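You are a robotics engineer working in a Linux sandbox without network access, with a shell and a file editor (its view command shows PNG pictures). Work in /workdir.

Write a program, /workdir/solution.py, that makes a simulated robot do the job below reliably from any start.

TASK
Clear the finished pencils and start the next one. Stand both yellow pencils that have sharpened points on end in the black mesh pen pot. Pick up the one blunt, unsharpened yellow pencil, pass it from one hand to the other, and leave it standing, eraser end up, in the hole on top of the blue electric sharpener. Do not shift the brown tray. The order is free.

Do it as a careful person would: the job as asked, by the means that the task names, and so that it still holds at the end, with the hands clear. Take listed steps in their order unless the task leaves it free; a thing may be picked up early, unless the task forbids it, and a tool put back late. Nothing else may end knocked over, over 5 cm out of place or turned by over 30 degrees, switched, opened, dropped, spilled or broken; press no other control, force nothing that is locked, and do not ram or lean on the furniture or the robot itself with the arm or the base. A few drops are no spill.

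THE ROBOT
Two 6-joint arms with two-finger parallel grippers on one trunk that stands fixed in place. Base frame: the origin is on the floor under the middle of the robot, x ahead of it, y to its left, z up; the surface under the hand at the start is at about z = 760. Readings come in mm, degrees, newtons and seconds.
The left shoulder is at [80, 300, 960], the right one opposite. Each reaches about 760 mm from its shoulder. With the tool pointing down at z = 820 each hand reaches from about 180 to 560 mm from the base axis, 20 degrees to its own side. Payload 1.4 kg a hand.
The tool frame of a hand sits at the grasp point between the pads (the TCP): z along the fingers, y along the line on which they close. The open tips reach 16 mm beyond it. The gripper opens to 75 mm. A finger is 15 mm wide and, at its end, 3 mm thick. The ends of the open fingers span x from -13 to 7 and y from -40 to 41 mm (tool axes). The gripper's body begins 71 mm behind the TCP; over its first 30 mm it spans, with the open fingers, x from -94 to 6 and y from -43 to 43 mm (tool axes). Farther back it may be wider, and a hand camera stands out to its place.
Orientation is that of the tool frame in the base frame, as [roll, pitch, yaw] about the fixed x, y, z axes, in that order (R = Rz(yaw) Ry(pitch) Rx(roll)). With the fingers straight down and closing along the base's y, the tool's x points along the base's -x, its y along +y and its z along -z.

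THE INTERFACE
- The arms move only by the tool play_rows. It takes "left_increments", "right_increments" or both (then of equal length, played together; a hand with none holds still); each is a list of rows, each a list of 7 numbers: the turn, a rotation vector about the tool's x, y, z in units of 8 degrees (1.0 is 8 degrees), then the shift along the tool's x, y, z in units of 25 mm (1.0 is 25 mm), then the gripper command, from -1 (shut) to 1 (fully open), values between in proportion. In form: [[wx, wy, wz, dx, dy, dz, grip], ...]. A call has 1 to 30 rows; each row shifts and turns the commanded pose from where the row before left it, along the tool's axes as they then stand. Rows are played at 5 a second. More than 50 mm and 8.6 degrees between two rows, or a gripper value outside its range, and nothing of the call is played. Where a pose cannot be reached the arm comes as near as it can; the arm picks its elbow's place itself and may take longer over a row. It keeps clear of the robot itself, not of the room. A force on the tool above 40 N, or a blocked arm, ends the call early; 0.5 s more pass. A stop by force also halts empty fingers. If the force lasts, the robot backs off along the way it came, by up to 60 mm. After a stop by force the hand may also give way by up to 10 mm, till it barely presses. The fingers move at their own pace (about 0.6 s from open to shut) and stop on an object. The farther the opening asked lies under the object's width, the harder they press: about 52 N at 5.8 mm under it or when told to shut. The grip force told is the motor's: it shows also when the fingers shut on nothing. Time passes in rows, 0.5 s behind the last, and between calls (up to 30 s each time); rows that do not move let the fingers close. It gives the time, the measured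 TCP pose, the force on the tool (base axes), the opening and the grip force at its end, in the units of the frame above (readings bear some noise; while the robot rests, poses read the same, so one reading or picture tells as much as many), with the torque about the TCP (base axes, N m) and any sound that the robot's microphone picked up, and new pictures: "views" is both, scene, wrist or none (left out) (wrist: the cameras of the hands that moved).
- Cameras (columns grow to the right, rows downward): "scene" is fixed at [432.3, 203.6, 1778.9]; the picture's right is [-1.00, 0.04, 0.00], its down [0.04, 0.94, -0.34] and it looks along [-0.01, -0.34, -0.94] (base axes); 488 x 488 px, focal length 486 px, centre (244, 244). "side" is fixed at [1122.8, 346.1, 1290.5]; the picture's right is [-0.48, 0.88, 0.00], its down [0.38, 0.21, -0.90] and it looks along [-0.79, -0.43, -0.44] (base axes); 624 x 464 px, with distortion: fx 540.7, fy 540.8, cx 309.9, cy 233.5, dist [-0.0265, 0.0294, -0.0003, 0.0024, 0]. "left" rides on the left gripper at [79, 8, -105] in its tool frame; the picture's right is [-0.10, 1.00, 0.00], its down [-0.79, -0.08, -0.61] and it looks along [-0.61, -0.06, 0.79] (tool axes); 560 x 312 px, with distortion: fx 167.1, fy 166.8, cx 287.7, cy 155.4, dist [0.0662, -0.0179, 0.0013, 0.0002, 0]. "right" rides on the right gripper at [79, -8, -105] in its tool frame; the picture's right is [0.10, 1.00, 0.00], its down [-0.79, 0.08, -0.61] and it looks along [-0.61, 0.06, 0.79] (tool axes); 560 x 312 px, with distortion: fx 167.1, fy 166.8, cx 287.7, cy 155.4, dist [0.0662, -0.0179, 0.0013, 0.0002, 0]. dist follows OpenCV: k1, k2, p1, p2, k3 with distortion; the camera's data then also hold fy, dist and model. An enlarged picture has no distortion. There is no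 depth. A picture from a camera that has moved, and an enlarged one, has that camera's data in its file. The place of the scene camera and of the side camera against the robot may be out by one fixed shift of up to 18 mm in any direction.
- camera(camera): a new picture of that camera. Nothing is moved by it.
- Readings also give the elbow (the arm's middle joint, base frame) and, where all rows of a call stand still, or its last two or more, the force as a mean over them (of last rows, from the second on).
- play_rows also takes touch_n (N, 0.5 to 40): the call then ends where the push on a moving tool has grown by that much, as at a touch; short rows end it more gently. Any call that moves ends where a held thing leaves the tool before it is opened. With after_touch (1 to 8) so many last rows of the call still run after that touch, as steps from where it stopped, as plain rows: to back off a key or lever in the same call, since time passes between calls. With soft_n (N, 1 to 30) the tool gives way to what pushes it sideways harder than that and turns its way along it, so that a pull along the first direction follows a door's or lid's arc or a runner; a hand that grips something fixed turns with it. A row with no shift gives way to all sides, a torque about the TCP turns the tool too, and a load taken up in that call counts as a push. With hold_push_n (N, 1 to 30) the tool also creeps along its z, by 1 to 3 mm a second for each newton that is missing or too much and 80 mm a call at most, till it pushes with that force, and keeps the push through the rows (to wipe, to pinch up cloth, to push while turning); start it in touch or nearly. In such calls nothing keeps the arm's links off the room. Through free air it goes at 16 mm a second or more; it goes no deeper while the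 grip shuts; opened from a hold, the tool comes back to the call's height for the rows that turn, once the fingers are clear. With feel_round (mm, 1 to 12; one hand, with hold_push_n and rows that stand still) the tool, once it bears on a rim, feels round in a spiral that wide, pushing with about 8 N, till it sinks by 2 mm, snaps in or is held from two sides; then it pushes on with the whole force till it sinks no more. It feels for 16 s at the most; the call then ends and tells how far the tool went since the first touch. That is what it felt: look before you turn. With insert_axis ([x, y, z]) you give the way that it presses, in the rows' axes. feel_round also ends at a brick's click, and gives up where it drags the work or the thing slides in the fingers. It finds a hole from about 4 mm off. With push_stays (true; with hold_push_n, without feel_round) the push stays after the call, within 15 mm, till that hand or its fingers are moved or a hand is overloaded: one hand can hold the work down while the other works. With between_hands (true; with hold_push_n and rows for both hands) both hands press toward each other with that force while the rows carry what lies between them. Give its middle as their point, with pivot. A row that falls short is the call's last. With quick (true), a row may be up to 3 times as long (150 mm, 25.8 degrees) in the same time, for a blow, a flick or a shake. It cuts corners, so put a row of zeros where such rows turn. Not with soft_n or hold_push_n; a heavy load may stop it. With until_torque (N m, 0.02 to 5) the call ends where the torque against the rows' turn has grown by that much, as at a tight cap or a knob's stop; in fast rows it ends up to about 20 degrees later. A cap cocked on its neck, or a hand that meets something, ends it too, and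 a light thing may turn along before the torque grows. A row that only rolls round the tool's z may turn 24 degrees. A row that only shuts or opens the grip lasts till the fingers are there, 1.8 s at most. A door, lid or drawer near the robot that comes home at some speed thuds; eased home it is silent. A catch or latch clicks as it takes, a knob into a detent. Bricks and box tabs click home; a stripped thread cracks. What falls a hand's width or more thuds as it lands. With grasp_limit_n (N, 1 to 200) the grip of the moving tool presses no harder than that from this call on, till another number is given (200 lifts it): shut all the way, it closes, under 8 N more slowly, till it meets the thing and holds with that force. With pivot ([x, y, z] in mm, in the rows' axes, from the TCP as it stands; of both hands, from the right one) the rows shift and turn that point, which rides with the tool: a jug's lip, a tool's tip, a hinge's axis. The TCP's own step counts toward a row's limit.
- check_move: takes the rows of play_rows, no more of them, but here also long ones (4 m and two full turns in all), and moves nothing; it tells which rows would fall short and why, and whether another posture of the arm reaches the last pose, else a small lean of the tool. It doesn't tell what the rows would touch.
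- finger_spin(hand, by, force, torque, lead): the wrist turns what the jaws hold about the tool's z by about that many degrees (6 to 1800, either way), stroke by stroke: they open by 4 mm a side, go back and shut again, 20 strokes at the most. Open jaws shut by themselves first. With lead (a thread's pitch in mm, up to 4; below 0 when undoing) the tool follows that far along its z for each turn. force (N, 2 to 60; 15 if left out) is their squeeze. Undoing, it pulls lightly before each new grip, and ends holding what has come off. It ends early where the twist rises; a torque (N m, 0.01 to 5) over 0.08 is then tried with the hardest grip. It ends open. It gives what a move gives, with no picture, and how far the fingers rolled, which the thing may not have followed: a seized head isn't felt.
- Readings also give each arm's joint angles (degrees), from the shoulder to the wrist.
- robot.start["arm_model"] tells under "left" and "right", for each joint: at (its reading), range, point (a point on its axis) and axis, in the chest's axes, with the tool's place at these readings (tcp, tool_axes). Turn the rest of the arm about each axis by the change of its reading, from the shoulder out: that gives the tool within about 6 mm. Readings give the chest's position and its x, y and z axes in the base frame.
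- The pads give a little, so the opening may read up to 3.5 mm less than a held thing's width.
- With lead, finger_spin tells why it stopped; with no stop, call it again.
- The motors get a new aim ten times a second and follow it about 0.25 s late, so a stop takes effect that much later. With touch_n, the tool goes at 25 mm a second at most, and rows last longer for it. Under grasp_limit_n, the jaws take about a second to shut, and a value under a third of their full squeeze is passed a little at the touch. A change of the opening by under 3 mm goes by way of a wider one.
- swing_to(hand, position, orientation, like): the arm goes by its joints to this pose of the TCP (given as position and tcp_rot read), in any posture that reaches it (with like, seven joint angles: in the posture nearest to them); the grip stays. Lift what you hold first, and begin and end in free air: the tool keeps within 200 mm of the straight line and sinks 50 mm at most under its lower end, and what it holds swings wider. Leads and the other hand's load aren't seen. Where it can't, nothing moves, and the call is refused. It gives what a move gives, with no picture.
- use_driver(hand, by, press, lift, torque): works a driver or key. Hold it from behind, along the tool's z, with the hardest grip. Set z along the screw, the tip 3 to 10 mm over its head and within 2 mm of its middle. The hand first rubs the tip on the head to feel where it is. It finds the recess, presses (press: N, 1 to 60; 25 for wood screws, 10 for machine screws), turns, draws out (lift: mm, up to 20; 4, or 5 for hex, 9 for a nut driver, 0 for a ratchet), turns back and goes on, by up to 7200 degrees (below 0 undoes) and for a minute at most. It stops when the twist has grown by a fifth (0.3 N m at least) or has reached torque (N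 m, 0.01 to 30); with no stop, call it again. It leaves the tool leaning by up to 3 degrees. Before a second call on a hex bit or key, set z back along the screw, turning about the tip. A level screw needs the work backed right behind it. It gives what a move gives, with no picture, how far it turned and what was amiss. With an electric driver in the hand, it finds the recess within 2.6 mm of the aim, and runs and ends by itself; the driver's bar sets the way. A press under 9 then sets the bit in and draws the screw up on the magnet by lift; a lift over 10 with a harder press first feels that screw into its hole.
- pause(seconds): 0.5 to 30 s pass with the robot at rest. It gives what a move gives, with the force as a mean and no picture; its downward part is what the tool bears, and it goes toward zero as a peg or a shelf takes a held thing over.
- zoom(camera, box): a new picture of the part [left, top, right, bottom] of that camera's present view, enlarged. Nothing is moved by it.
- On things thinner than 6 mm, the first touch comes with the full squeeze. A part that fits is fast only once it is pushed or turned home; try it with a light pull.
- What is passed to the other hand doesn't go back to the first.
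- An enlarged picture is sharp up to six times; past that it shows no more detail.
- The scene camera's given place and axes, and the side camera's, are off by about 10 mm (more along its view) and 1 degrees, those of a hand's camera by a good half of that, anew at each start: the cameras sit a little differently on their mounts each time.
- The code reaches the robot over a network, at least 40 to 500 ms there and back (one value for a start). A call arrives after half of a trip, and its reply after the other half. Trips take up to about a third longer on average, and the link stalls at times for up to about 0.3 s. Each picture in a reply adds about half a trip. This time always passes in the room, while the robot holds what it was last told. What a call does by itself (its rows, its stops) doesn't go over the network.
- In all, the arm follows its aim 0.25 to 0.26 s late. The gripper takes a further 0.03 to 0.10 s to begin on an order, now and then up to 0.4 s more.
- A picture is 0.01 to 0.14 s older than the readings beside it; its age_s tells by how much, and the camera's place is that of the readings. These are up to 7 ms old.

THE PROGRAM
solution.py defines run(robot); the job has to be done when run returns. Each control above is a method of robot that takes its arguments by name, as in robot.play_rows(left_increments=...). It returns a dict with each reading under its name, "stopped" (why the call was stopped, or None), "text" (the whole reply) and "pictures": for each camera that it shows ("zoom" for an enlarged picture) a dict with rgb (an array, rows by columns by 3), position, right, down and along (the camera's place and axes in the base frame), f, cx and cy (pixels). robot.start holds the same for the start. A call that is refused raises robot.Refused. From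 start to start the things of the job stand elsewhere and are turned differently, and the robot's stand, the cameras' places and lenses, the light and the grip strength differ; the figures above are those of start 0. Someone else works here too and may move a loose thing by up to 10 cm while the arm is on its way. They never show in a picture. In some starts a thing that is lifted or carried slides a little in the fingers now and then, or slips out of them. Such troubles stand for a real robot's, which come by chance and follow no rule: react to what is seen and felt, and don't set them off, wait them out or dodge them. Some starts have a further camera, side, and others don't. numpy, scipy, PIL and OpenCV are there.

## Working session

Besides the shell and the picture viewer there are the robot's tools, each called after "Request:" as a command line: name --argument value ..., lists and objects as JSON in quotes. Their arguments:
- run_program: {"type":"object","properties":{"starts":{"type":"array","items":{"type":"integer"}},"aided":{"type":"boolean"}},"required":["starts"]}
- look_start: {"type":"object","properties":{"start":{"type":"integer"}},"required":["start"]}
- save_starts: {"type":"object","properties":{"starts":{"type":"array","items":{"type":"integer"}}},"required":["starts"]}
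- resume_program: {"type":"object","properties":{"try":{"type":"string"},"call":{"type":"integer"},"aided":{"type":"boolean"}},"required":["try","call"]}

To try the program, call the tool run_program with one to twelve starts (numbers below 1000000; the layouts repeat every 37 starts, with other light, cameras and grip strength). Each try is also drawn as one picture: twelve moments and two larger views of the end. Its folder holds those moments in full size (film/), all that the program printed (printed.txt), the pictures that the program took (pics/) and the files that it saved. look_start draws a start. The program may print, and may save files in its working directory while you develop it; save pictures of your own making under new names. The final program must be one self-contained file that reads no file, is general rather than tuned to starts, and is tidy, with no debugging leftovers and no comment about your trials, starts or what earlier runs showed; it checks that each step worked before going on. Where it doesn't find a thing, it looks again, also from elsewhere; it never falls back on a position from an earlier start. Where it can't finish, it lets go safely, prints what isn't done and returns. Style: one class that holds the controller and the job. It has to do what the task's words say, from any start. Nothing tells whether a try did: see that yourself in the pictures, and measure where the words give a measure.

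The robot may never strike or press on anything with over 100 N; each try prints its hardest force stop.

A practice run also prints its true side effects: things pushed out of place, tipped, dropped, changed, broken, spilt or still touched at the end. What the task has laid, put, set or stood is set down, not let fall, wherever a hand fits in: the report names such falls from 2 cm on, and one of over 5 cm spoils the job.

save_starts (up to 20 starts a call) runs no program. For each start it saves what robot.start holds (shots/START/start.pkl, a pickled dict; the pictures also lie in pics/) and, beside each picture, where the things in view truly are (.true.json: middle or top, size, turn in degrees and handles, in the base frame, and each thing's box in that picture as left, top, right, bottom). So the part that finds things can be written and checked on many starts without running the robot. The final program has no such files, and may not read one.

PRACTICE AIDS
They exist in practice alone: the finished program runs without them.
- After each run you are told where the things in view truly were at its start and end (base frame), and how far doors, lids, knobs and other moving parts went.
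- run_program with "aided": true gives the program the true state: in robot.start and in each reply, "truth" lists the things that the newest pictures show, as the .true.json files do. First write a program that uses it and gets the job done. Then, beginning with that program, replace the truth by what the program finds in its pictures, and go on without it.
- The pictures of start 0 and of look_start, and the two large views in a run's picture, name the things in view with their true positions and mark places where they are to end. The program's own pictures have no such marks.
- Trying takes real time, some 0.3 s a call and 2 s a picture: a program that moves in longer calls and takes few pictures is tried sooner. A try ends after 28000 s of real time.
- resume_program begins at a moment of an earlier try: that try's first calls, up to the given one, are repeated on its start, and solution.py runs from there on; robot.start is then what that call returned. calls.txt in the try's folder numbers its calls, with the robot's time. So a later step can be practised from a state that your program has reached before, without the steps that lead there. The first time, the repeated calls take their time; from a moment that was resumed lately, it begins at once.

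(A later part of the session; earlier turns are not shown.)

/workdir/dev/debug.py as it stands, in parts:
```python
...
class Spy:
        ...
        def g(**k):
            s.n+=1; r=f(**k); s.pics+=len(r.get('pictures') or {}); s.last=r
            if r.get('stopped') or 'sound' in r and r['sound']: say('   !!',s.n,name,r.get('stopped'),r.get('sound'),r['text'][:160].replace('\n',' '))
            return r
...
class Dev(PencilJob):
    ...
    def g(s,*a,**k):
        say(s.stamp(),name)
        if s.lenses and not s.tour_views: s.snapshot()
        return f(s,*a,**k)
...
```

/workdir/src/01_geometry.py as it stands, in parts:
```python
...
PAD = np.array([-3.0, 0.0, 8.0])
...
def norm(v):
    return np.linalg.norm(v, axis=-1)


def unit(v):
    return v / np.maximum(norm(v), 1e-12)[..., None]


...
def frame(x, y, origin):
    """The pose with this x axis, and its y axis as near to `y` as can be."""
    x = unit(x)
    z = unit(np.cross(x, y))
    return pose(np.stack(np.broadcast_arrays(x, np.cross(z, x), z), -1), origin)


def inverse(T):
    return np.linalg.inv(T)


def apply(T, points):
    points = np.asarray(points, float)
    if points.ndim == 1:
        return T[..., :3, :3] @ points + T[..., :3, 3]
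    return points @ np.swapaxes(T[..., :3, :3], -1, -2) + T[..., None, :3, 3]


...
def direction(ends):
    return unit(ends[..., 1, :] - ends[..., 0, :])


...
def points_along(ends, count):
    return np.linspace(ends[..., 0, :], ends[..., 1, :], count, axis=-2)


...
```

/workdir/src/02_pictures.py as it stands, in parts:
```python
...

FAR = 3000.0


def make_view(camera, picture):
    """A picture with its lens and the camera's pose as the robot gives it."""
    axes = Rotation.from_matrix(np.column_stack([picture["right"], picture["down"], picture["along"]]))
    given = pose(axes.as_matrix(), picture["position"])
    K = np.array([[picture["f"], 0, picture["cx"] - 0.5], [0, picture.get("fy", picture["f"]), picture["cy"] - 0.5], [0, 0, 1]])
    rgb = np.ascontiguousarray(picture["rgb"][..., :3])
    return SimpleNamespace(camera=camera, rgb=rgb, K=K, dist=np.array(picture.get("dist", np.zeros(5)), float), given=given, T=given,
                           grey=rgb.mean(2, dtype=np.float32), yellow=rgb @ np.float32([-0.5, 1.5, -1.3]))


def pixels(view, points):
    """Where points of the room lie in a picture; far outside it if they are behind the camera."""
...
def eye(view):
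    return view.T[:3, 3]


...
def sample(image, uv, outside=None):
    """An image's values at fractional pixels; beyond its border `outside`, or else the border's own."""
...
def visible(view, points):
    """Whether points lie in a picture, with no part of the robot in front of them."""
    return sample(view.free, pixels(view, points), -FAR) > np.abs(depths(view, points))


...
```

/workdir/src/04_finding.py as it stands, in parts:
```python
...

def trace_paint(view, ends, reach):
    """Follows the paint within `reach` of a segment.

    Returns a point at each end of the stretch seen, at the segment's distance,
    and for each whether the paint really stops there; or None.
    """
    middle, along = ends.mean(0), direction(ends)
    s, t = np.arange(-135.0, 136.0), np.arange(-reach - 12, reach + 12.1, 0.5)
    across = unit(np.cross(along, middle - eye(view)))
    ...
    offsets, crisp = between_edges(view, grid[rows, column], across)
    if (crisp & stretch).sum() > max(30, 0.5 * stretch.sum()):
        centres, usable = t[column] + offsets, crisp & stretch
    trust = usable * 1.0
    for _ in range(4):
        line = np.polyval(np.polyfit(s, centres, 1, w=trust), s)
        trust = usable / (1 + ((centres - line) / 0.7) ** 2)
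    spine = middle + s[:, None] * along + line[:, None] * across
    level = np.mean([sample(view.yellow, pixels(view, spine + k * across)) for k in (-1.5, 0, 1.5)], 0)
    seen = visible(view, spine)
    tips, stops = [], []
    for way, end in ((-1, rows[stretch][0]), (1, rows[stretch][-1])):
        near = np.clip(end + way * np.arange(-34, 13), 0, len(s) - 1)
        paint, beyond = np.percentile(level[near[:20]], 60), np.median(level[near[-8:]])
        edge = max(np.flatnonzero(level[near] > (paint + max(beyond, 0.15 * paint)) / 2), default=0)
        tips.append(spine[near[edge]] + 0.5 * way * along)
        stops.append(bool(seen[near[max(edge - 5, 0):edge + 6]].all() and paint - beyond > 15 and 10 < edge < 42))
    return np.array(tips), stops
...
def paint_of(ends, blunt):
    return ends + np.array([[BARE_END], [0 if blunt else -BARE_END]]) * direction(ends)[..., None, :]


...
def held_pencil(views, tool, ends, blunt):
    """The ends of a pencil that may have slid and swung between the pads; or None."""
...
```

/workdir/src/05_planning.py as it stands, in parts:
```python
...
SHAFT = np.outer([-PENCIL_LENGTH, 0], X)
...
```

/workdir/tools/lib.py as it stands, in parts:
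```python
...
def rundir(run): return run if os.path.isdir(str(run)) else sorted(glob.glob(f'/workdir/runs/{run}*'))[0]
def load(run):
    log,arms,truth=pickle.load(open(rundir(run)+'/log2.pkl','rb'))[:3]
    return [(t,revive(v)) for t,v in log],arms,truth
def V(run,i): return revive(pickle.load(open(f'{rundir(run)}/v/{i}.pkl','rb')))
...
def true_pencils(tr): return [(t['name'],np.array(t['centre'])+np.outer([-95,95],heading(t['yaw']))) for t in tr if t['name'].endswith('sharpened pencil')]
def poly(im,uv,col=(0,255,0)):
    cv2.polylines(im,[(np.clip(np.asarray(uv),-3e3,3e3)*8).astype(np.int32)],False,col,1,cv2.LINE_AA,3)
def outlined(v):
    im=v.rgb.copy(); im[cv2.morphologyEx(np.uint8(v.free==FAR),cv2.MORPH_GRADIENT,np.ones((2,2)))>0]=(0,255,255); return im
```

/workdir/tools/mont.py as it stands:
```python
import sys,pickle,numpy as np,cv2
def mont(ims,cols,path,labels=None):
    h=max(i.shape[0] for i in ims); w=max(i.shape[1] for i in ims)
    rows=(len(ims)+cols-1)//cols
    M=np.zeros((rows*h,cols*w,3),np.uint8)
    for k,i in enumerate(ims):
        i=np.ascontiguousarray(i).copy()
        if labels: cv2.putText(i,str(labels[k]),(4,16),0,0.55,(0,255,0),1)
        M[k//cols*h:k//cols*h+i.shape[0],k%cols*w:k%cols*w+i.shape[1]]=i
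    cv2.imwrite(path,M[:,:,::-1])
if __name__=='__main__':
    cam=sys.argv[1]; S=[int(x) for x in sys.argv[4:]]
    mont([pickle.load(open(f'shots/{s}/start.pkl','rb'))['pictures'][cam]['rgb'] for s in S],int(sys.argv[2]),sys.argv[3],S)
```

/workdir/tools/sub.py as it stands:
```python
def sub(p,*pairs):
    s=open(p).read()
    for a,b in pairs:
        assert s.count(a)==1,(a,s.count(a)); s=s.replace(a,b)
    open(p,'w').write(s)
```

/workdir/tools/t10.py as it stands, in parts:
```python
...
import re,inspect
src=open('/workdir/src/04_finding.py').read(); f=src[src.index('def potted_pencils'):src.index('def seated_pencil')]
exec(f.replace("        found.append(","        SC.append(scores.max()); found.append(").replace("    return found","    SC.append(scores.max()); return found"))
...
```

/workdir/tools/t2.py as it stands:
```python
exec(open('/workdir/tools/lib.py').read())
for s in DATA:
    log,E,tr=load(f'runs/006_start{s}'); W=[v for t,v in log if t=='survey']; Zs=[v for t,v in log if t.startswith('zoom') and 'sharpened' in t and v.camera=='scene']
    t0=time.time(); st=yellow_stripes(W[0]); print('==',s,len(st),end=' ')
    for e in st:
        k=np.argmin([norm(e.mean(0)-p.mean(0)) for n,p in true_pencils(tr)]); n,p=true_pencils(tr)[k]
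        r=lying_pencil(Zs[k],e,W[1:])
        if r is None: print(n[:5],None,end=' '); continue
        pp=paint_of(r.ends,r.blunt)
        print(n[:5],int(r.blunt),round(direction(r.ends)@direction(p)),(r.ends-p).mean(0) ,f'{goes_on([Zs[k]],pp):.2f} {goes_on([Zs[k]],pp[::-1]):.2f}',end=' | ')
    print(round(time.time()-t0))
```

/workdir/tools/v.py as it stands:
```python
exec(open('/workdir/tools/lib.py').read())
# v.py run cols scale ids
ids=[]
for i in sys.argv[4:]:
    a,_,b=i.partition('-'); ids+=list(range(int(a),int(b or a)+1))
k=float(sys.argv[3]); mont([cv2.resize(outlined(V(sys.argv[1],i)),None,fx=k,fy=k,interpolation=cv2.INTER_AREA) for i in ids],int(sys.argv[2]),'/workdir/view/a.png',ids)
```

```bash
cd /workdir; head -48 runs/014_start111/log.txt | tail -36 | cut -c1-200; echo -----; cut -c1-200 runs/014_start107/log.txt | grep -v -E 'confirm|shut|glide|potted [0-9]+ *(\[|$)'
```

```text
   glide r False 16 miss [0.2 1.1 4.6] 0.1deg F[3.5 1.8 6.7]
   shut r 7.1 52.7
[c126 p58 t240 r375] put_in_pot
   grip [59, 60] at135.0 ang0.0 y[0. 0.] dep4.3 -> at138.0 ang0.2 y[1.1 1.4] dep3.4
   confirm 62 [-0.6 -0.4  2.6]
   line r [741.8 -94.  901.3] miss [ 0.4 -0.2  0.7] 0.5deg F[1.2 0.1 2.5]
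   confirm 64 [-0.1 -0.3  0.4]
[c139 p64 t266 r411] look_round
   potted 70 [69, -45, 61, -28, 16, -91]
   pot [737.3 -80.9 855.6  41.4] shp [432.6 139.6 920.9  83.9] potted 1 lying B[455, -298, 824, 645, -292, 820] S[450, -214, 820, 638, -190, 821]
[c148 p70 t279 r434] pick_up
   pick right at125.0 ang-16.0 y[0. 0.] dep1.4 roll 0.0 merit 0.0 [ 450. -214.  820.] 
   glide r True 12 miss [-0.6  0.3 -2.1] 0.2deg F[1.5 0.5 1. ]
   shut r 7.0 51.7
[c166 p72 t314 r470] put_in_pot
   grip [73, 74] at125.0 ang-16.0 y[0. 0.] dep1.4 -> at126.1 ang-15.2 y[2.5 1. ] dep-3.8
   confirm 76 [-0.6 -0.4  2.3]
   line r [ 748.5 -109.2  881.4] miss [-0.1 -0.8  2.3] 0.5deg F[ 0.6 -0.7  1.8]
   confirm 78 [ 0.1 -0.1 -0.7]
[c179 p78 t339 r505] look_round
   potted 83 [70, -43, 61, -28, 16, -91] [64, -49, 64, -32, 4, -91]
   pot [737.3 -80.9 855.6  41.4] shp [432.6 139.6 920.9  83.9] potted 2 lying B[455, -298, 824, 645, -292, 820]
[c188 p83 t355 r530] pick_up
   pick right at95.0 ang164.0 y[-0.  0.] dep1.4 roll -14.0 merit 7.1 [ 645. -292.  820.] 
   glide r True 12 miss [-0.9  0.8 -0.7] 0.4deg F[-5.1 -0.5  0.3]
   shut r 6.2 52.0
[c206 p85 t386 r558] hand_over
   grip [86, 87] at95.0 ang164.0 y[-0.  0.] dep1.4 -> at94.9 ang163.4 y[ 0.5 -0.2] dep-0.3
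   grip [88, 89, 90] at94.9 ang163.4 y[ 0.5 -0.2] dep-0.3 -> at94.4 ang163.2 y[ 1.2 -0.5] dep-0.3
   glide l True 12 miss [ 0.7  0.  -0.2] 0.2deg F[-1.9  3.2  1.5]
   shut l 6.3 51.4
[c231 p90 t426 r616] put_in_sharpener
   travel off right [ 1.4 -4.3  6.1 -2.3  0.7  1.6] [-40.  -5.  75.  70.   0.   0.]
   travel off right [ 1.3 -3.9  6.  -2.4  0.6  1.3] [-40.  -5.  75.  70.   0.   0.]
Trouble: an arm has no free way back.
[c233 p90 t432 r629] look_round
-----
[c0 p0 t0 r0] calibrate
[c76 p36 t145 r240] look_round
   pot [786.6 -48.1 857.2  42. ] shp [520.8 188.6 921.   83.9] potted 0 lying B[544, -251, 824, 734, -244, 820] S[540, -166, 821, 728, -142, 822] S[541, 58, 764, 501, -128, 764]
[c83 p43 t145 r284] pick_up
   pick right at135.0 ang164.0 y[-0.  0.] dep6.7 roll 0.0 merit 5.9 [541.  58. 764.] relocate
[c106 p45 t207 r329] lay_down
   grip [46, 47] at135.0 ang164.0 y[-0.  0.] dep6.7 -> at135.2 ang164.0 y[-0.1 -0. ] dep8.5
[c117 p47 t232 r374] look_round
   pot [787.  -48.4 857.2  41.9] shp [520.8 188.2 921.   84.1] potted 0 lying B[544, -251, 824, 734, -244, 820] S[540, -166, 821, 728, -142, 822] S[435, 26, 764, 580, -96, 764]
[c126 p54 t245 r400] pick_up
   pick right at115.0 ang8.0 y[0. 0.] dep5.6 roll 0.0 merit -0.0 [580. -96. 764.] 
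[c150 p56 t288 r440] put_in_pot
   grip [57, 58] at115.0 ang8.0 y[0. 0.] dep5.6 -> at114.5 ang7.8 y[ 0.4 -0.6] dep7.2
   line r [771.6 -65.2 878.6] miss [ 1.1 -0.3  3.2] 0.2deg F[-6.3 -3.1  2.2]
[c164 p62 t319 r487] look_round
   pot [787.  -48.4 857.1  41.8] shp [520.8 188.3 921.   83.9] potted 1 lying B[544, -251, 824, 734, -244, 820] S[540, -166, 821, 728, -142, 822]
[c173 p68 t334 r517] pick_up
   pick right at135.0 ang156.0 y[-0.  0.] dep2.4 roll 0.0 merit 4.8 [ 728. -142.  822.] relocate
[c192 p70 t375 r562] lay_down
   grip [71, 72] at135.0 ang156.0 y[-0.  0.] dep2.4 -> at134.5 ang156.5 y[-0.8 -0.8] dep-0.7
[c205 p72 t397 r590] look_round
   pot [787.  -48.4 857.1  41.7] shp [520.7 188.3 921.   84.2] potted 1 lying B[544, -251, 824, 734, -244, 820] S[483, -21, 764, 629, 102, 764]
[c213 p78 t406 r610] pick_up
   pick left at155.0 ang8.0 y[0. 0.] dep5.6 roll 0.0 merit 1.2 [629. 102. 764.] 
[c229 p80 t445 r643] put_in_pot
   grip [81, 82] at155.0 ang8.0 y[0. 0.] dep5.6 -> at174.5 ang8.3 y[2.4 4.2] dep8.2
   grip [83, 84] at174.5 ang8.3 y[2.4 4.2] dep8.2 -> at185.5 ang10.4 y[-1.9 10.3] dep5.4
   travel off right [-0.1 -1.3  2.2 -2.3  0.3  0.9] [ -2.5  48.5  27.9  24.5 -70.5 -83.3]
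   grip [85, 86] at185.5 ang10.4 y[-1.9 10.3] dep5.4 -> at165.3 ang7.8 y[-4.4  2.4] dep6.9
   grip [87, 88] at165.3 ang7.8 y[-4.4  2.4] dep6.9 -> at169.4 ang7.7 y[-2.3  3.8] dep5.0
   line l [745.2 -41.  931.6] miss [-1.  -0.1  0.9] 0.5deg F[-8.   4.1  1.6]
[c259 p92 t519 r781] look_round
   travel off left [-0.1 -0.8  2.  -0.8 -0.4 -0.7] [ 24.  41.  46.  87.  53. -92.]
   travel off right [-0.2 -1.   2.2 -1.   0.1  0.5] [-24.  41.  46.  87. -53.  92.]
   travel off right [ 0.  -0.7  2.1 -1.1 -0.1  0.3] [  3.  36.  60.  87. -54.  62.]
   pot [787.1 -48.4 857.1  41.7] shp [520.7 188.4 921.   84.2] potted 2 lying B[544, -251, 824, 734, -244, 820]
[c335 p127 t752 r1068] pick_up
   pick right at95.0 ang148.0 y[-0.  0.] dep3.1 roll -14.0 merit 5.2 [ 734. -244.  820.] 
[c355 p129 t783 r1106] hand_over
   grip [130, 131] at95.0 ang148.0 y[-0.  0.] dep3.1 -> at95.2 ang148.3 y[-1.6 -0.3] dep-0.5
   grip [132, 133, 134] at95.2 ang148.3 y[-1.6 -0.3] dep-0.5 -> at95.3 ang148.2 y[-0.5 -1. ] dep-0.0
[c382 p134 t829 r1186] put_in_sharpener
   grip [135, 136] at155.0 ang8.0 y[0. 0.] dep0.3 -> at155.5 ang8.6 y[-0.2 -0. ] dep-2.0
   grip [137, 138] at155.5 ang8.6 y[-0.2 -0. ] dep-2.0 -> at156.6 ang8.0 y[2.  2.6] dep0.5
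[c417 p140 t895 r1296] look_round
   travel off left [ 0.3  0.2 -1.5  1.6 -0.   0.5] [40. -5. 75. 70. -0. -0.]
   seated 146 True
   travel off left [-0.3 -0.3  1.9 -1.3 -0.1  0.1] [-24.9  68.5  22.3  -6.   27.8  92.2]
   travel off left [ 0.4  1.4 -2.5  1.   0.1  0.5] [40. -5. 75. 70. -0. -0.]
   pot [787.1 -48.4 857.1  41.6] shp [520.8 188.3 921.   84.2] potted 2 lying
Done.
[c492 p172 t1136 r1531]
```

View /workdir/runs/014_start107/film.png

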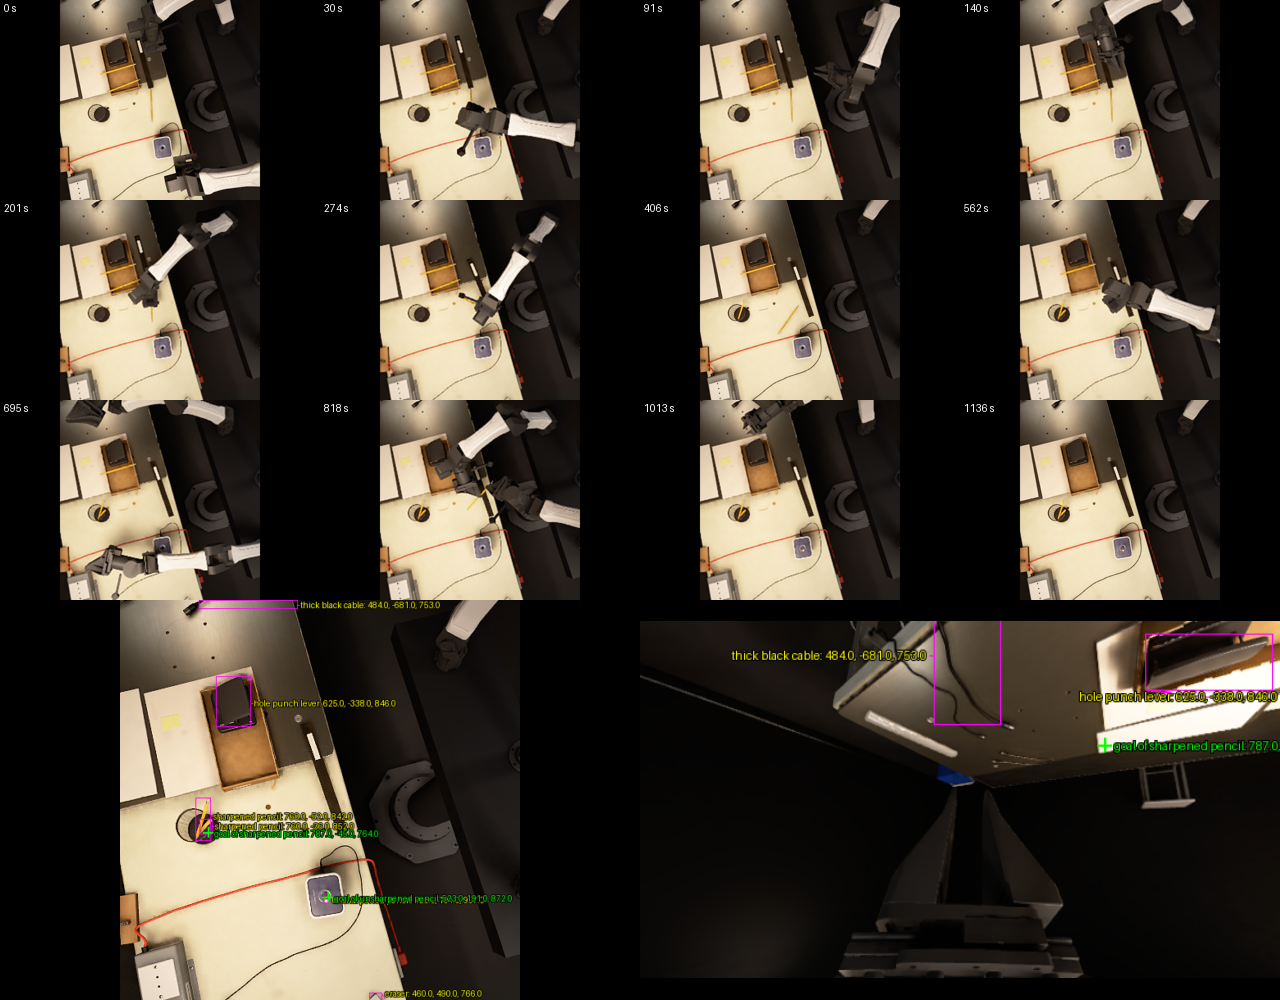

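```bash
cd /workdir; python3 tools/v.py 014_start107 4 0.6 37 44 45 46 48 55 56 63; grep -n -B1 -A3 -E 'c83|c106' runs/014_start107/log.txt | cut -c1-160 | head -20
```

```text
4-   pot [786.6 -48.1 857.2  42. ] shp [520.8 188.6 921.   83.9] potted 0 lying B[544, -251, 824, 734, -244, 820] S[540, -166, 821, 728, -142, 822] S[541, 58, 7
5:[c83 p43 t145 r284] pick_up
6-   pick right at135.0 ang164.0 y[-0.  0.] dep6.7 roll 0.0 merit 5.9 [541.  58. 764.] relocate
7-   glide r False 17 miss [ 0.1 -0.5  3.9] 0.3deg F[5.1 1.5 5.4]
8-   shut r 6.7 60.1
9:[c106 p45 t207 r329] lay_down
10-   grip [46, 47] at135.0 ang164.0 y[-0.  0.] dep6.7 -> at135.2 ang164.0 y[-0.1 -0. ] dep8.5
11-   glide r True 4 miss [ 2.6 -0.3 -1.4] 0.4deg F[2.4 1.1 1.4]
12-[c117 p47 t232 r374] look_round
```

View /workdir/view/a.png

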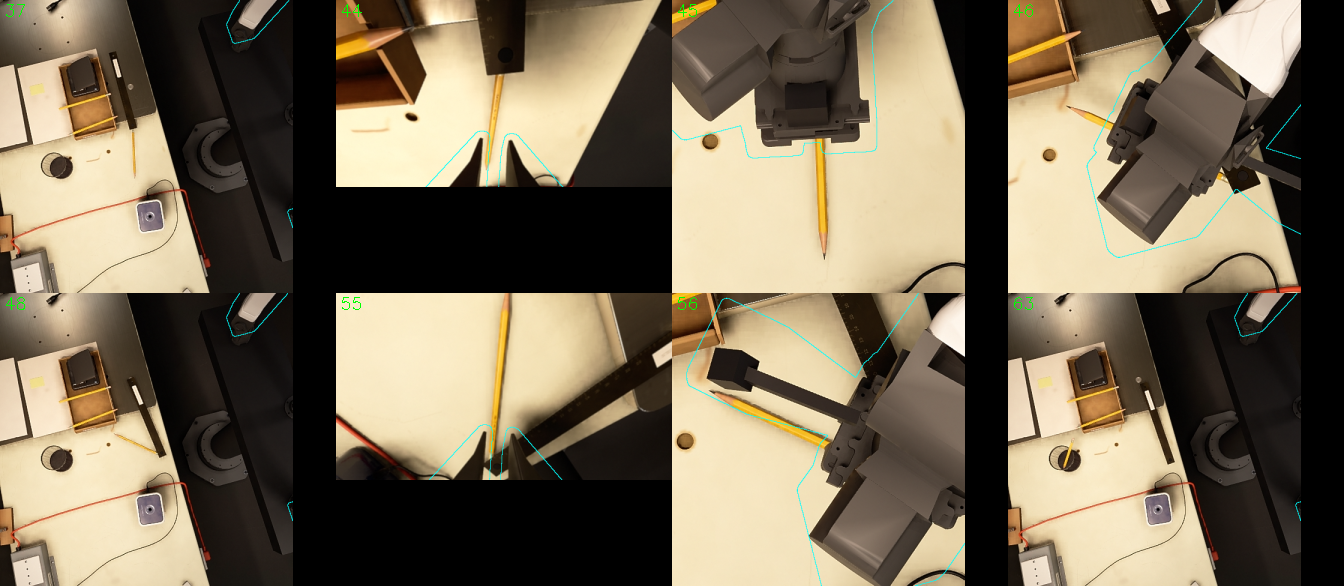

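```bash
cd /workdir; ls shots/0 shots/0/pics; cat > tools/a1.py <<'E'
exec(open('/workdir/tools/lib.py').read())
import json
for s in range(37):
    T={}
    tr=[]
    for f in glob.glob(f'/workdir/shots/{s}/**/*scene.true.json',recursive=True): tr=json.load(open(f))
    if isinstance(tr,dict): tr=tr.get('things',tr)
    if s==0: print([t for t in tr if 'ruler' in t['name']])
    r=[t for t in tr if 'ruler' in t['name']][0]; c=np.array(r['centre']); pot=[t for t in tr if t['name']=='pen pot'][0]
    e=[p for n,p in true_pencils(tr) if p[0,2]<770][0]
    P=points_along(e,96); d=np.maximum(np.abs(P[:,0]-c[0])-15,np.abs(P[:,1]-c[1])-150)
    print(s,round(d.min()),(d<0).sum()*2,np.round(pot.get('centre',pot.get('top'))[:2]).astype(int).tolist(),end=' | ')
E
python3 tools/a1.py; echo; sed -n 225,236p runs/014_start111/calls.txt | cut -c1-300; grep -c . runs/014_start111/calls.txt; grep -h 'travel off' runs/014_start1{05,06,08,09,10,12}/log.txt | wc -l
```

```text
shots/0:
pics
start.pkl

shots/0/pics:
000_left.json
000_left.png
000_left.true.json
000_right.json
000_right.png
000_right.true.json
000_scene.json
000_scene.png
000_scene.true.json
000_side.json
000_side.png
000_side.true.json
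[{'name': 'steel ruler', 'centre': [403.0, -321.0, 780.0], 'size': [314.0, 29.0, 1.0], 'yaw': -90.0, 'tilt': 0, 'foot_top_z': [779.0, 780.0], 'box': [248, 162, 267, 245]}]
0 99 0 [728, -79] | 1 57 0 [782, -40] | 2 52 0 [729, -23] | 3 52 0 [621, 1] | 4 45 0 [745, -88] | 5 40 0 [596, 37] | 6 28 0 [550, -24] | 7 25 0 [799, -80] | 8 55 0 [745, -42] | 9 125 0 [709, 81] | 10 40 0 [741, -30] | 11 14 0 [749, -34] | 12 29 0 [615, -21] | 13 57 0 [722, -34] | 14 106 0 [620, -53] | 15 44 0 [675, -22] | 16 36 0 [615, 64] | 17 33 0 [645, -34] | 18 78 0 [608, 11] | 19 71 0 [696, -4] | 20 55 0 [663, -28] | 21 33 0 [474, 32] | 22 108 0 [584, 85] | 23 152 0 [696, -52] | 24 25 0 [627, 43] | 25 5 0 [700, -101] | 26 53 0 [633, 29] | 
225 417.4 s play_rows
226 418.5 s play_rows
227 419.5 s play_rows
228 420.5 s play_rows
229 422.2 s play_rows
230 423.8 s play_rows
231 425.6 s play_rows
232 431.0 s play_rows
233 432.5 s play_rows
234 439.2 s play_rows
235 440.7 s play_rows
236 442.1 s play_rows
263
7Traceback (most recent call last):
  File "/workdir/tools/a1.py", line 9, in <module>
    r=[t for t in tr if 'ruler' in t['name']][0]; c=np.array(r['centre']); pot=[t for t in tr if t['name']=='pen pot'][0]
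                                                                               ~~~~~~~~~~~~~~~~~~~~~~~~~~~~~~~~~~~~~~~^^^
IndexError: list index out of range
```

```bash
cd /workdir; cut -c1-180 runs/014_start110/log.txt | grep -v -E 'confirm|shut|glide'| sed -n 1,70p; grep -A12 put_in_sharp runs/014_start109/log.txt | cut -c1-160
```

```text
[c0 p0 t0 r0] calibrate
[c76 p36 t133 r223] look_round
   potted 40
   pot [768.4  35.9 855.9  41.7] shp [487.5 241.7 921.   84.1] potted 0 lying B[512, -196, 823, 702, -189, 819] S[507, -112, 820, 695, -88, 820] S[419, -10, 764, 538, 138, 764]
[c83 p43 t133 r253] pick_up
   pick left at155.0 ang0.0 y[0. 0.] dep4.3 roll 0.0 merit 9.6 [538. 138. 764.] 
[c106 p45 t190 r301] put_in_pot
   grip [46, 47] at155.0 ang0.0 y[0. 0.] dep4.3 -> at156.0 ang-0.6 y[-0.  -0.1] dep2.4
   line l [751.4  39.2 920.1] miss [0.  0.2 1.3] 0.5deg F[-6.7  3.5  1.9]
[c120 p51 t219 r352] look_round
   potted 57 [-78, 15, 73, 16, -4, -91]
   pot [768.7  35.9 855.9  41.6] shp [487.6 241.7 921.   84.2] potted 1 lying B[512, -196, 823, 702, -189, 819] S[507, -112, 820, 695, -88, 820]
[c129 p57 t233 r380] pick_up
   pick right at145.0 ang164.0 y[-0.  0.] dep1.4 roll 0.0 merit 5.4 [695. -88. 820.] relocate
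[c145 p59 t267 r418] lay_down
   grip [60, 61] at145.0 ang164.0 y[-0.  0.] dep1.4 -> at144.0 ang164.8 y[ 0.7 -2.1] dep0.2
[c161 p61 t289 r450] look_round
   potted 67 [-78, 15, 73, 16, -4, -91]
   pot [768.6  35.9 855.8  41.5] shp [487.6 241.7 921.   83.9] potted 1 lying B[512, -196, 823, 702, -189, 819] S[433, 4, 764, 579, 127, 764]
[c169 p67 t298 r471] pick_up
   pick left at155.0 ang16.0 y[0. 0.] dep6.7 roll 0.0 merit 5.8 [579. 127. 764.] 
[c194 p69 t344 r515] put_in_pot
   grip [70, 71] at155.0 ang16.0 y[0. 0.] dep6.7 -> at168.6 ang16.7 y[ 0.  -1.5] dep2.8
   grip [72, 73] at168.6 ang16.7 y[ 0.  -1.5] dep2.8 -> at170.8 ang16.7 y[ 0.1 -1.6] dep1.7
   line l [746.3  70.1 932.3] miss [-0.9 -1.3  0.9] 0.5deg F[-7.9  1.   1.2]
[c215 p77 t393 r583] look_round
   potted 82 [-79, 14, 70, 20, -4, -91]
   potted 127 [-77, 10, 72, 20, 16, -91] [-51, 40, 87, 12, 20, -91]
   pot [768.7  35.8 855.8  41.4] shp [487.6 241.6 921.   84.3] potted 2 lying B[512, -196, 823, 702, -189, 819]
[c326 p127 t716 r983] pick_up
   pick right at145.0 ang164.0 y[-0.  0.] dep1.4 roll -14.0 merit 6.8 [ 702. -189.  819.] 
[c342 p129 t740 r1011] hand_over
   grip [130, 131] at145.0 ang164.0 y[-0.  0.] dep1.4 -> at144.2 ang163.8 y[ 0.1 -0.5] dep0.5
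   grip [132, 133, 134] at144.2 ang163.8 y[ 0.1 -0.5] dep0.5 -> at144.8 ang163.6 y[ 0.5 -0.8] dep0.3
[c366 p134 t777 r1074] put_in_sharpener
   grip [135, 136] at85.0 ang16.0 y[0. 0.] dep1.4 -> at75.5 ang16.2 y[ 1.  -1.5] dep2.0
   grip [137, 138] at75.5 ang16.2 y[ 1.  -1.5] dep2.0 -> at73.2 ang15.8 y[ 1.4 -2.9] dep2.2
   grip [139, 140] at73.2 ang15.8 y[ 1.4 -2.9] dep2.2 -> at85.0 ang16.3 y[2.2 0.2] dep2.2
[c399 p142 t846 r1197] look_round
   travel off right [ 0.5 -0.9  1.6 -1.   0.5  0.3] [-40.  -5.  75.  70.   0.   0.]
   potted 146 [-79, 14, 70, 20, -4, -91]
   seated 148 True
   travel off right [ 0.1  0.2  2.9 -0.7 -0.  -0.1] [  6.5  31.1  46.4 -13.6 -50.2 -91. ]
   travel off left [-0.1 -1.   1.9 -0.5 -0.1  0.2] [ 4.  52.7 38.9 46.4 23.6 39.8]
   travel off right [ 0.  -1.1  1.7 -1.2  0.1  0.3] [-40.  -5.  75.  70.   0.   0.]
   potted 175 [-77, 10, 72, 20, 16, -91] [-51, 40, 87, 12, 20, -91]
   pot [768.7  35.8 855.8  41.4] shp [487.7 241.5 921.   83.9] potted 2 lying
Done.
[c484 p175 t1113 r1474]
[c264 p92 t493 r737] put_in_sharpener
   grip [93, 94] at85.0 ang8.0 y[0. 0.] dep0.3 -> at84.1 ang7.6 y[ 0.5 -1. ] dep0.3
   grip [95, 96] at84.1 ang7.6 y[ 0.5 -1. ] dep0.3 -> at83.9 ang8.0 y[ 2.5 -0.1] dep-0.8
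   glide l False 16 miss [1.1 0.5 9.1] 0.4deg F[-2.5  0.6  4. ]
   glide l True 20 miss [ 0.3  0.1 -0.5] 0.1deg F[ 0.3 -0.1  2. ]
   confirm 98 [-0.  -0.1  0.7]
[c317 p98 t578 r879] look_round
   potted 102 [-74, -37, 58, 36, 8, -91] [-81, 17, 58, 36, 0, -91]
   seated 104 True
   pot [777.  -31.  856.   41.5] shp [522.3 186.6 920.9  83.6] potted 2 lying
Done.
[c330 p104 t618 r922]
```

```bash
cd /workdir; sed -i "s/pot=\[t for t in tr if t\['name'\]=='pen pot'\]\[0\]/pot=([t for t in tr if t['name']=='pen pot']+[dict(centre=[0,0])])[0]/; s/range(37)/range(27,37)/; s/-150)/-157)/" tools/a1.py; python3 tools/a1.py; echo
cat > tools/g.py <<'E'
exec(open('/workdir/tools/lib.py').read())
# g.py run viewid... : replay held_pencil and draw
def pdesc(g): return f"at{(g[:3,3]-PAD)@g[:3,0]:.1f} ang{np.degrees(np.arctan2(g[2,0],g[0,0])):.1f} y{apply(g,SHAFT)[:,1]} dep{(g[:3,3]-PAD)@g[:3,2]:.1f}"
def grips(run):
    return sorted([pickle.load(open(f,'rb')) for f in glob.glob(rundir(run)+'/v/g*.pkl')],key=lambda g:g[0])
def desc(tool,e): return pdesc(inverse(tool)@frame(direction(e),tool[:3,1],e[1]))
if __name__=='__main__':
    ims=[];lab=[]
    for a in sys.argv[1:]:
        run,i=a.split(':')
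        for ids,tool,ends,blunt in grips(run):
            if ids[-1]!=int(i): continue
            vs=[V(run,k) for k in ids]; e=held_pencil(vs,tool,ends,blunt)
            print(a,desc(tool,ends),'->',None if e is None else desc(tool,e))
            if e is None: e=ends
            for v,k in zip(vs,ids):
                im=outlined(v); p=paint_of(e,blunt); poly(im,pixels(v,p+5*unit(np.cross(direction(p),p[0]-eye(v)))))
                t=trace_paint(v,p,4.)
                if t:
                    print('   ',k,v.camera,((t[0]-p)@direction(p)).round(1),t[1])
                    for q,s in zip(*t): cv2.circle(im,tuple(pixels(v,q).astype(int)),4,(255,0,0) if s else (0,0,255),1)
                ims.append(cv2.resize(im,None,fx=.8,fy=.8,interpolation=cv2.INTER_AREA)); lab.append(f'{run[-3:]}:{k}')
    mont(ims,4,'/workdir/view/a.png',lab)
E
python3 tools/g.py 014_start107:82 014_start107:84 014_start107:86 014_start110:71 014_start110:136 014_start110:138
```

```text
27 54 0 [0, 0] | 28 15 0 [685, -26] | 29 6 0 [586, -100] | 30 70 0 [653, -12] | 31 125 0 [568, -43] | 32 17 0 [588, 38] | 33 -10 12 [787, -45] | 34 34 0 [652, -51] | 35 65 0 [778, -25] | 36 51 0 [753, 35] | 
014_start107:82 at155.0 ang8.0 y[-0.  0.] dep5.6 -> at174.5 ang8.3 y[2.4 4.2] dep8.2
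    81 scene [12.5 30.5] [False, True]
    82 right [16.5  0.5] [False, True]
014_start107:84 at174.5 ang8.3 y[2.4 4.2] dep8.2 -> at185.5 ang10.4 y[-1.9 10.3] dep5.4
    83 scene [45.5 38.5] [False, True]
    84 right [0.5 0.5] [False, True]
014_start107:86 at185.5 ang10.4 y[-1.9 10.3] dep5.4 -> at165.3 ang7.8 y[-4.4  2.4] dep6.9
    85 scene [53.5 14.5] [False, True]
    86 right [13.5 -0.5] [False, True]
014_start110:71 at155.0 ang16.0 y[-0. -0.] dep6.7 -> at168.6 ang16.7 y[ 0.  -1.5] dep2.8
    71 right [12.5  0.5] [False, True]
014_start110:136 at85.0 ang16.0 y[0. 0.] dep1.4 -> at75.5 ang16.2 y[ 1.  -1.5] dep2.0
    136 right [-1. 11.] [True, True]
014_start110:138 at75.5 ang16.2 y[ 1.  -1.5] dep2.0 -> at73.2 ang15.8 y[ 1.4 -2.9] dep2.2
    138 right [-1.  9.] [True, True]
```

View /workdir/view/a.png

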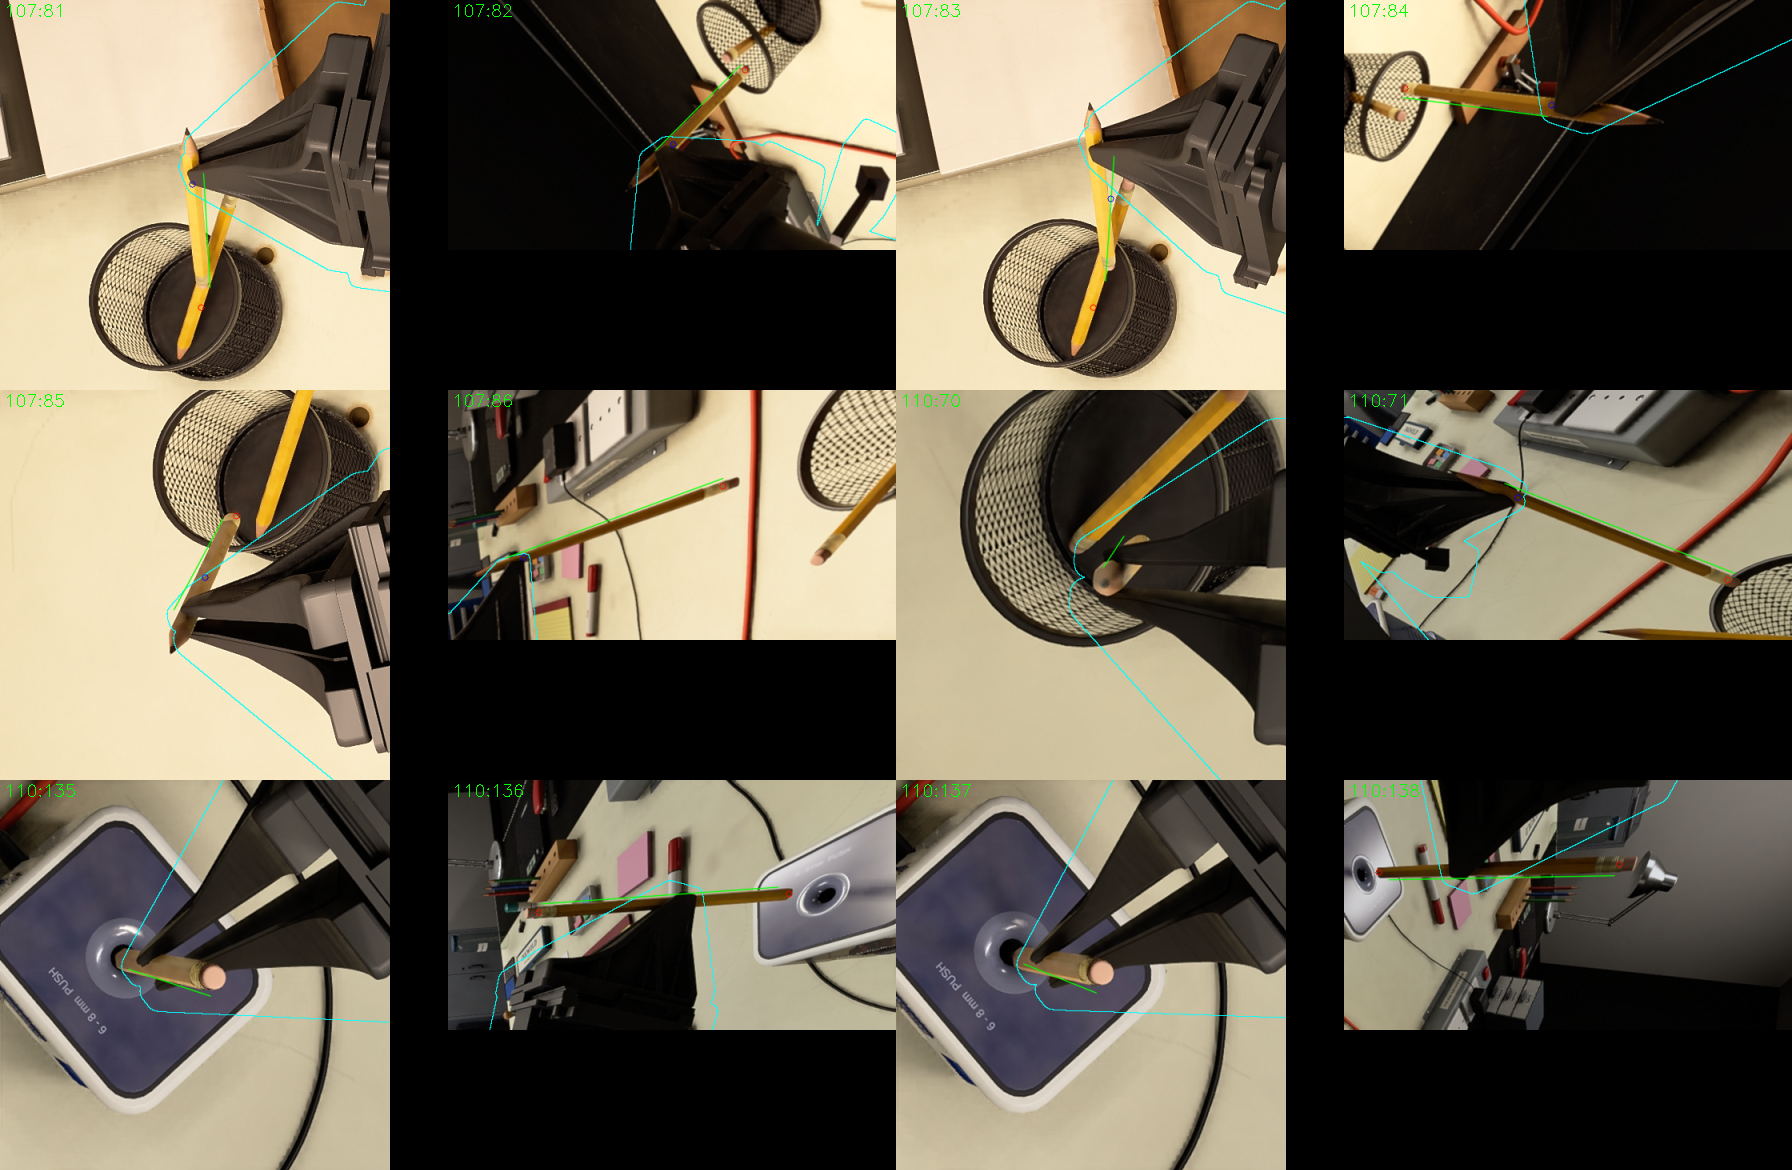

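```bash
cd /workdir; cat > tools/t11.py <<'E'
__name__='x'
exec(open('/workdir/tools/g.py').read())
import re
def cases(runs):
    for d in runs:
        planned=None
        for ids,tool,ends,blunt in grips(d):
            g=inverse(tool)@frame(direction(ends),tool[:3,1],ends[1]); at=(g[:3,3]-PAD)@g[:3,0]
            if abs(at-round(at))<1e-3: planned=g
            yield d,ids,tool,apply(tool@planned,SHAFT),blunt
if len(sys.argv)>1 and sys.argv[1]=='prof':
    rows=[]
    for d,ids,tool,ends,blunt in cases(sorted(glob.glob('/workdir/runs/014*'))):
        vs=[V(d,k) for k in ids]; e=held_pencil(vs,tool,ends,blunt)
        if e is None: continue
        u=direction(e); e=e+((ends-e).mean(0)@u)*u
        for v in vs:
            t=trace_paint(v,paint_of(e,blunt),4.)
            if t is None: continue
            w=direction(t[0]); o=t[0][0]+((e[0]-t[0][0])@w)*w
            pts=o+np.outer(np.arange(-15,206),w); ac=unit(np.cross(w,o-eye(v)))
            col=np.mean([sample(v.rgb,pixels(v,pts+k*ac)) for k in(-1.5,0,1.5)],0); col[~visible(v,pts)]=(0,255,255)
            rows.append((v.camera,blunt,col,f'{d[-3:]}:{v.id}'))
    pickle.dump(rows,open('/workdir/view/prof.pkl','wb'))
E
OMP_NUM_THREADS=1 python3 tools/t11.py prof; cat > tools/a1.py <<'E'
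exec(open('/workdir/tools/lib.py').read())
rows=[r for r in pickle.load(open('view/prof.pkl','rb')) if r[0]!='scene']; rows.sort(key=lambda r:r[1])
C=np.array([r[2] for r in rows]); R,G,B=np.moveaxis(C,2,0); hid=(R==0)&(G==255)
def pic(m,k): 
    im=np.repeat(np.clip(128+k*m,0,255)[...,None],3,2); im[hid]=(0,90,90); return im
y=-.5*R+1.5*G-1.3*B
im=np.hstack([C,pic(y-20,3),pic((G-2*B)/(G+B+20),220)]).astype(np.uint8)
cv2.imwrite('view/a.png',cv2.resize(im,None,fx=2.2,fy=8,interpolation=cv2.INTER_NEAREST)[...,::-1]); print(len(rows))
E
python3 tools/a1.py
```

```text
75
```

View /workdir/view/a.png

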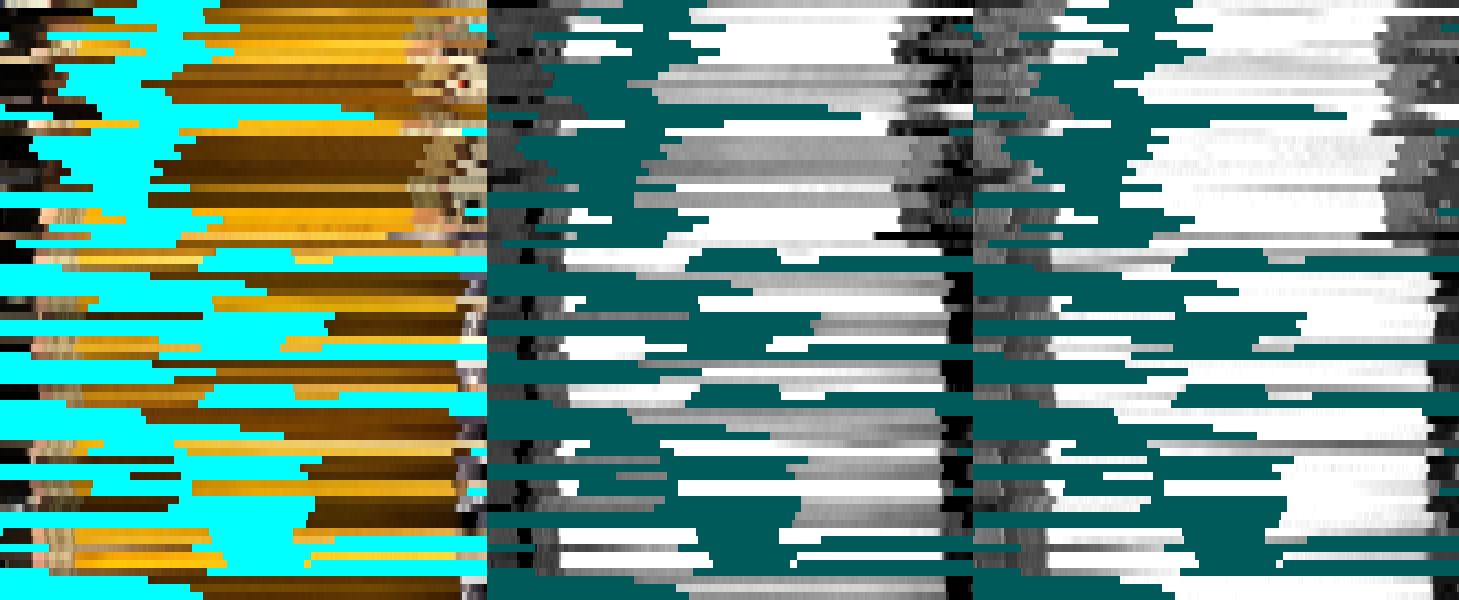

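```bash
cd /workdir; cat >> tools/t11.py <<'E'
else:
    out=[]
    for d,ids,tool,ends,blunt in cases(sorted(sum([glob.glob(f'/workdir/runs/{r}*') for r in sys.argv[2:]],[]))):
        vs=[V(d,k) for k in ids]; e=held_pencil(vs,tool,ends,blunt)
        if e is None: print(d[-3:],ids,None); continue
        u=direction(ends); m=(e-ends); out.append((m[1]@u,norm(np.cross(m,u)).max()))
        if abs(out[-1][0])>4.5 or out[-1][1]>7: print(d[-3:],ids,int(blunt),np.round(out[-1],1))
    print(len(out),np.mean(out,0),np.std(out,0))
E
OMP_NUM_THREADS=1 python3 tools/t11.py ev 014 > view/old.txt &
sleep 3; python3 - <<'E'
exec(open('tools/sub.py').read())
sub('src/04_finding.py',
('''    level = np.mean([sample(view.yellow, pixels(view, spine + k * across)) for k in (-1.5, 0, 1.5)], 0)
''','''    level = np.mean([paint_level(sample(view.rgb, pixels(view, spine + k * across))) for k in (-1.5, 0, 1.5)], 0)
'''),
('''def trace_paint(view''','''def paint_level(rgb):
    """Yellow plus saturation, which tells the paint from a pencil's brass and wood in shade as well."""
    return rgb @ YELLOW + 100 * (rgb @ [0, 1, -2]) / (rgb @ [0, 1, 1] + 20)


def trace_paint(view'''))
sub('src/02_pictures.py',("FAR = 3000.0\n","FAR = 3000.0\nYELLOW = np.float32([-0.5, 1.5, -1.3])\n"),("rgb @ np.float32([-0.5, 1.5, -1.3])","rgb @ YELLOW"))
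E
OMP_NUM_THREADS=1 python3 tools/t11.py ev 014; wait; echo OLD; cat view/old.txt; OMP_NUM_THREADS=1 python3 tools/t2.py | cut -c1-150
```

```text
105 [46, 47] 0 [6.8 2.4]
105 [60, 61] 0 [-0.7 11.1]
106 [78, 79] 1 [4.8 1.6]
107 [81, 82] 0 [7.1 4.2]
107 [83, 84] 0 [7.2 3.6]
108 [46, 47] 0 [5.2 0.3]
108 [60, 61] 0 [13.4  6.9]
108 [62, 63] 0 [14.3  5.1]
108 [80, 81] None
109 [70, 71] 0 [12.3  7.8]
109 [72, 73] 0 [12.7 10. ]
109 [72, 73, 74] 0 [5.5 3. ]
109 [75, 76] 0 [6.  3.8]
112 [70, 71] 0 [5.8 2.4]
61 [2.2 3.1] [3.8 2. ]
OLD
105 [46, 47] 0 [6.8 2.4]
105 [60, 61] 0 [ 2.1 11.3]
107 [81, 82] 0 [19.4  5.4]
107 [83, 84] 0 [15.9  3.8]
107 [85, 86] 0 [7.1 2.8]
107 [87, 88] 0 [14.6  3.9]
108 [46, 47] 0 [5.2 0.3]
108 [60, 61] 0 [14.4  6.9]
108 [62, 63] 0 [14.6  6.7]
108 [80, 81] None
109 [70, 71] 0 [23.6  7.1]
109 [72, 73] 0 [19.3  2.9]
109 [72, 73, 74] 0 [17.7  3.3]
109 [75, 76] 0 [19.5  5.4]
110 [70, 71] 0 [13.5  4.2]
110 [72, 73] 0 [14.3  5.2]
110 [135, 136] 1 [-9.5  1.7]
112 [46, 47] 0 [4.7 1. ]
112 [70, 71] 0 [6.1 2.5]
61 [3.7 3.1] [6.9 1.9]
== 2 3 unsha 1 1 [-2.8  4.5 -0.5] 0.01 0.61 | sharp 0 -1 [ 1.2  4.4 -1.3] 0.23 0.53 | sharp 0 1 [ 0.7  2.2 -0.3] 0.14 0.18 | 6
== 6 3 unsha 1 1 [-8.4 -6.2  1.2] 0.01 0.57 | sharp 0 -1 [-2.9 -6.   0.8] 0.21 0.57 | sharp 0 1 [-4.9 -4.4 -0.3] 0.08 0.12 | 6
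== 10 3 unsha 1 1 [-1.3  1.8  2.8] 0.00 0.44 | sharp 0 -1 [2.6 1.7 2.3] 0.13 0.50 | sharp 0 -1 [ 0.6  1.7 -0.3] 0.05 0.31 | 7
== 11 3 unsha None sharp None sharp 0 -1 [-3.1  1.8 -0.3] 0.04 0.68 | 8
== 16 3 unsha 1 1 [-10.   -1.    5.4] 0.09 0.52 | sharp 0 -1 [-1.9 -0.9  4.5] 0.09 0.54 | sharp 0 -1 [-1.9 -2.5  3.3] 0.06 0.20 | 8
== 22 3 unsha 1 1 [-6.   2.4  2.2] 0.01 0.58 | sharp 0 -1 [-2.1  2.5  1.8] 0.21 0.59 | sharp 0 -1 [-3.9  1.6 -0.3] 0.13 0.63 | 5
== 23 3 unsha 1 1 [-6.   1.9  3.1] 0.01 0.61 | sharp 0 -1 [-0.6  2.1  3. ] 0.32 0.57 | sharp 0 -1 [-0.5  1.9  2.5] 0.09 0.19 | 5
== 31 3 unsha 1 1 [-3.  -0.2  4.6] 0.01 0.60 | sharp 0 -1 [0.8 0.2 4.5] 0.22 0.60 | sharp 0 -1 [ 0.8 -0.2  2.8] 0.10 0.25 | 5
```

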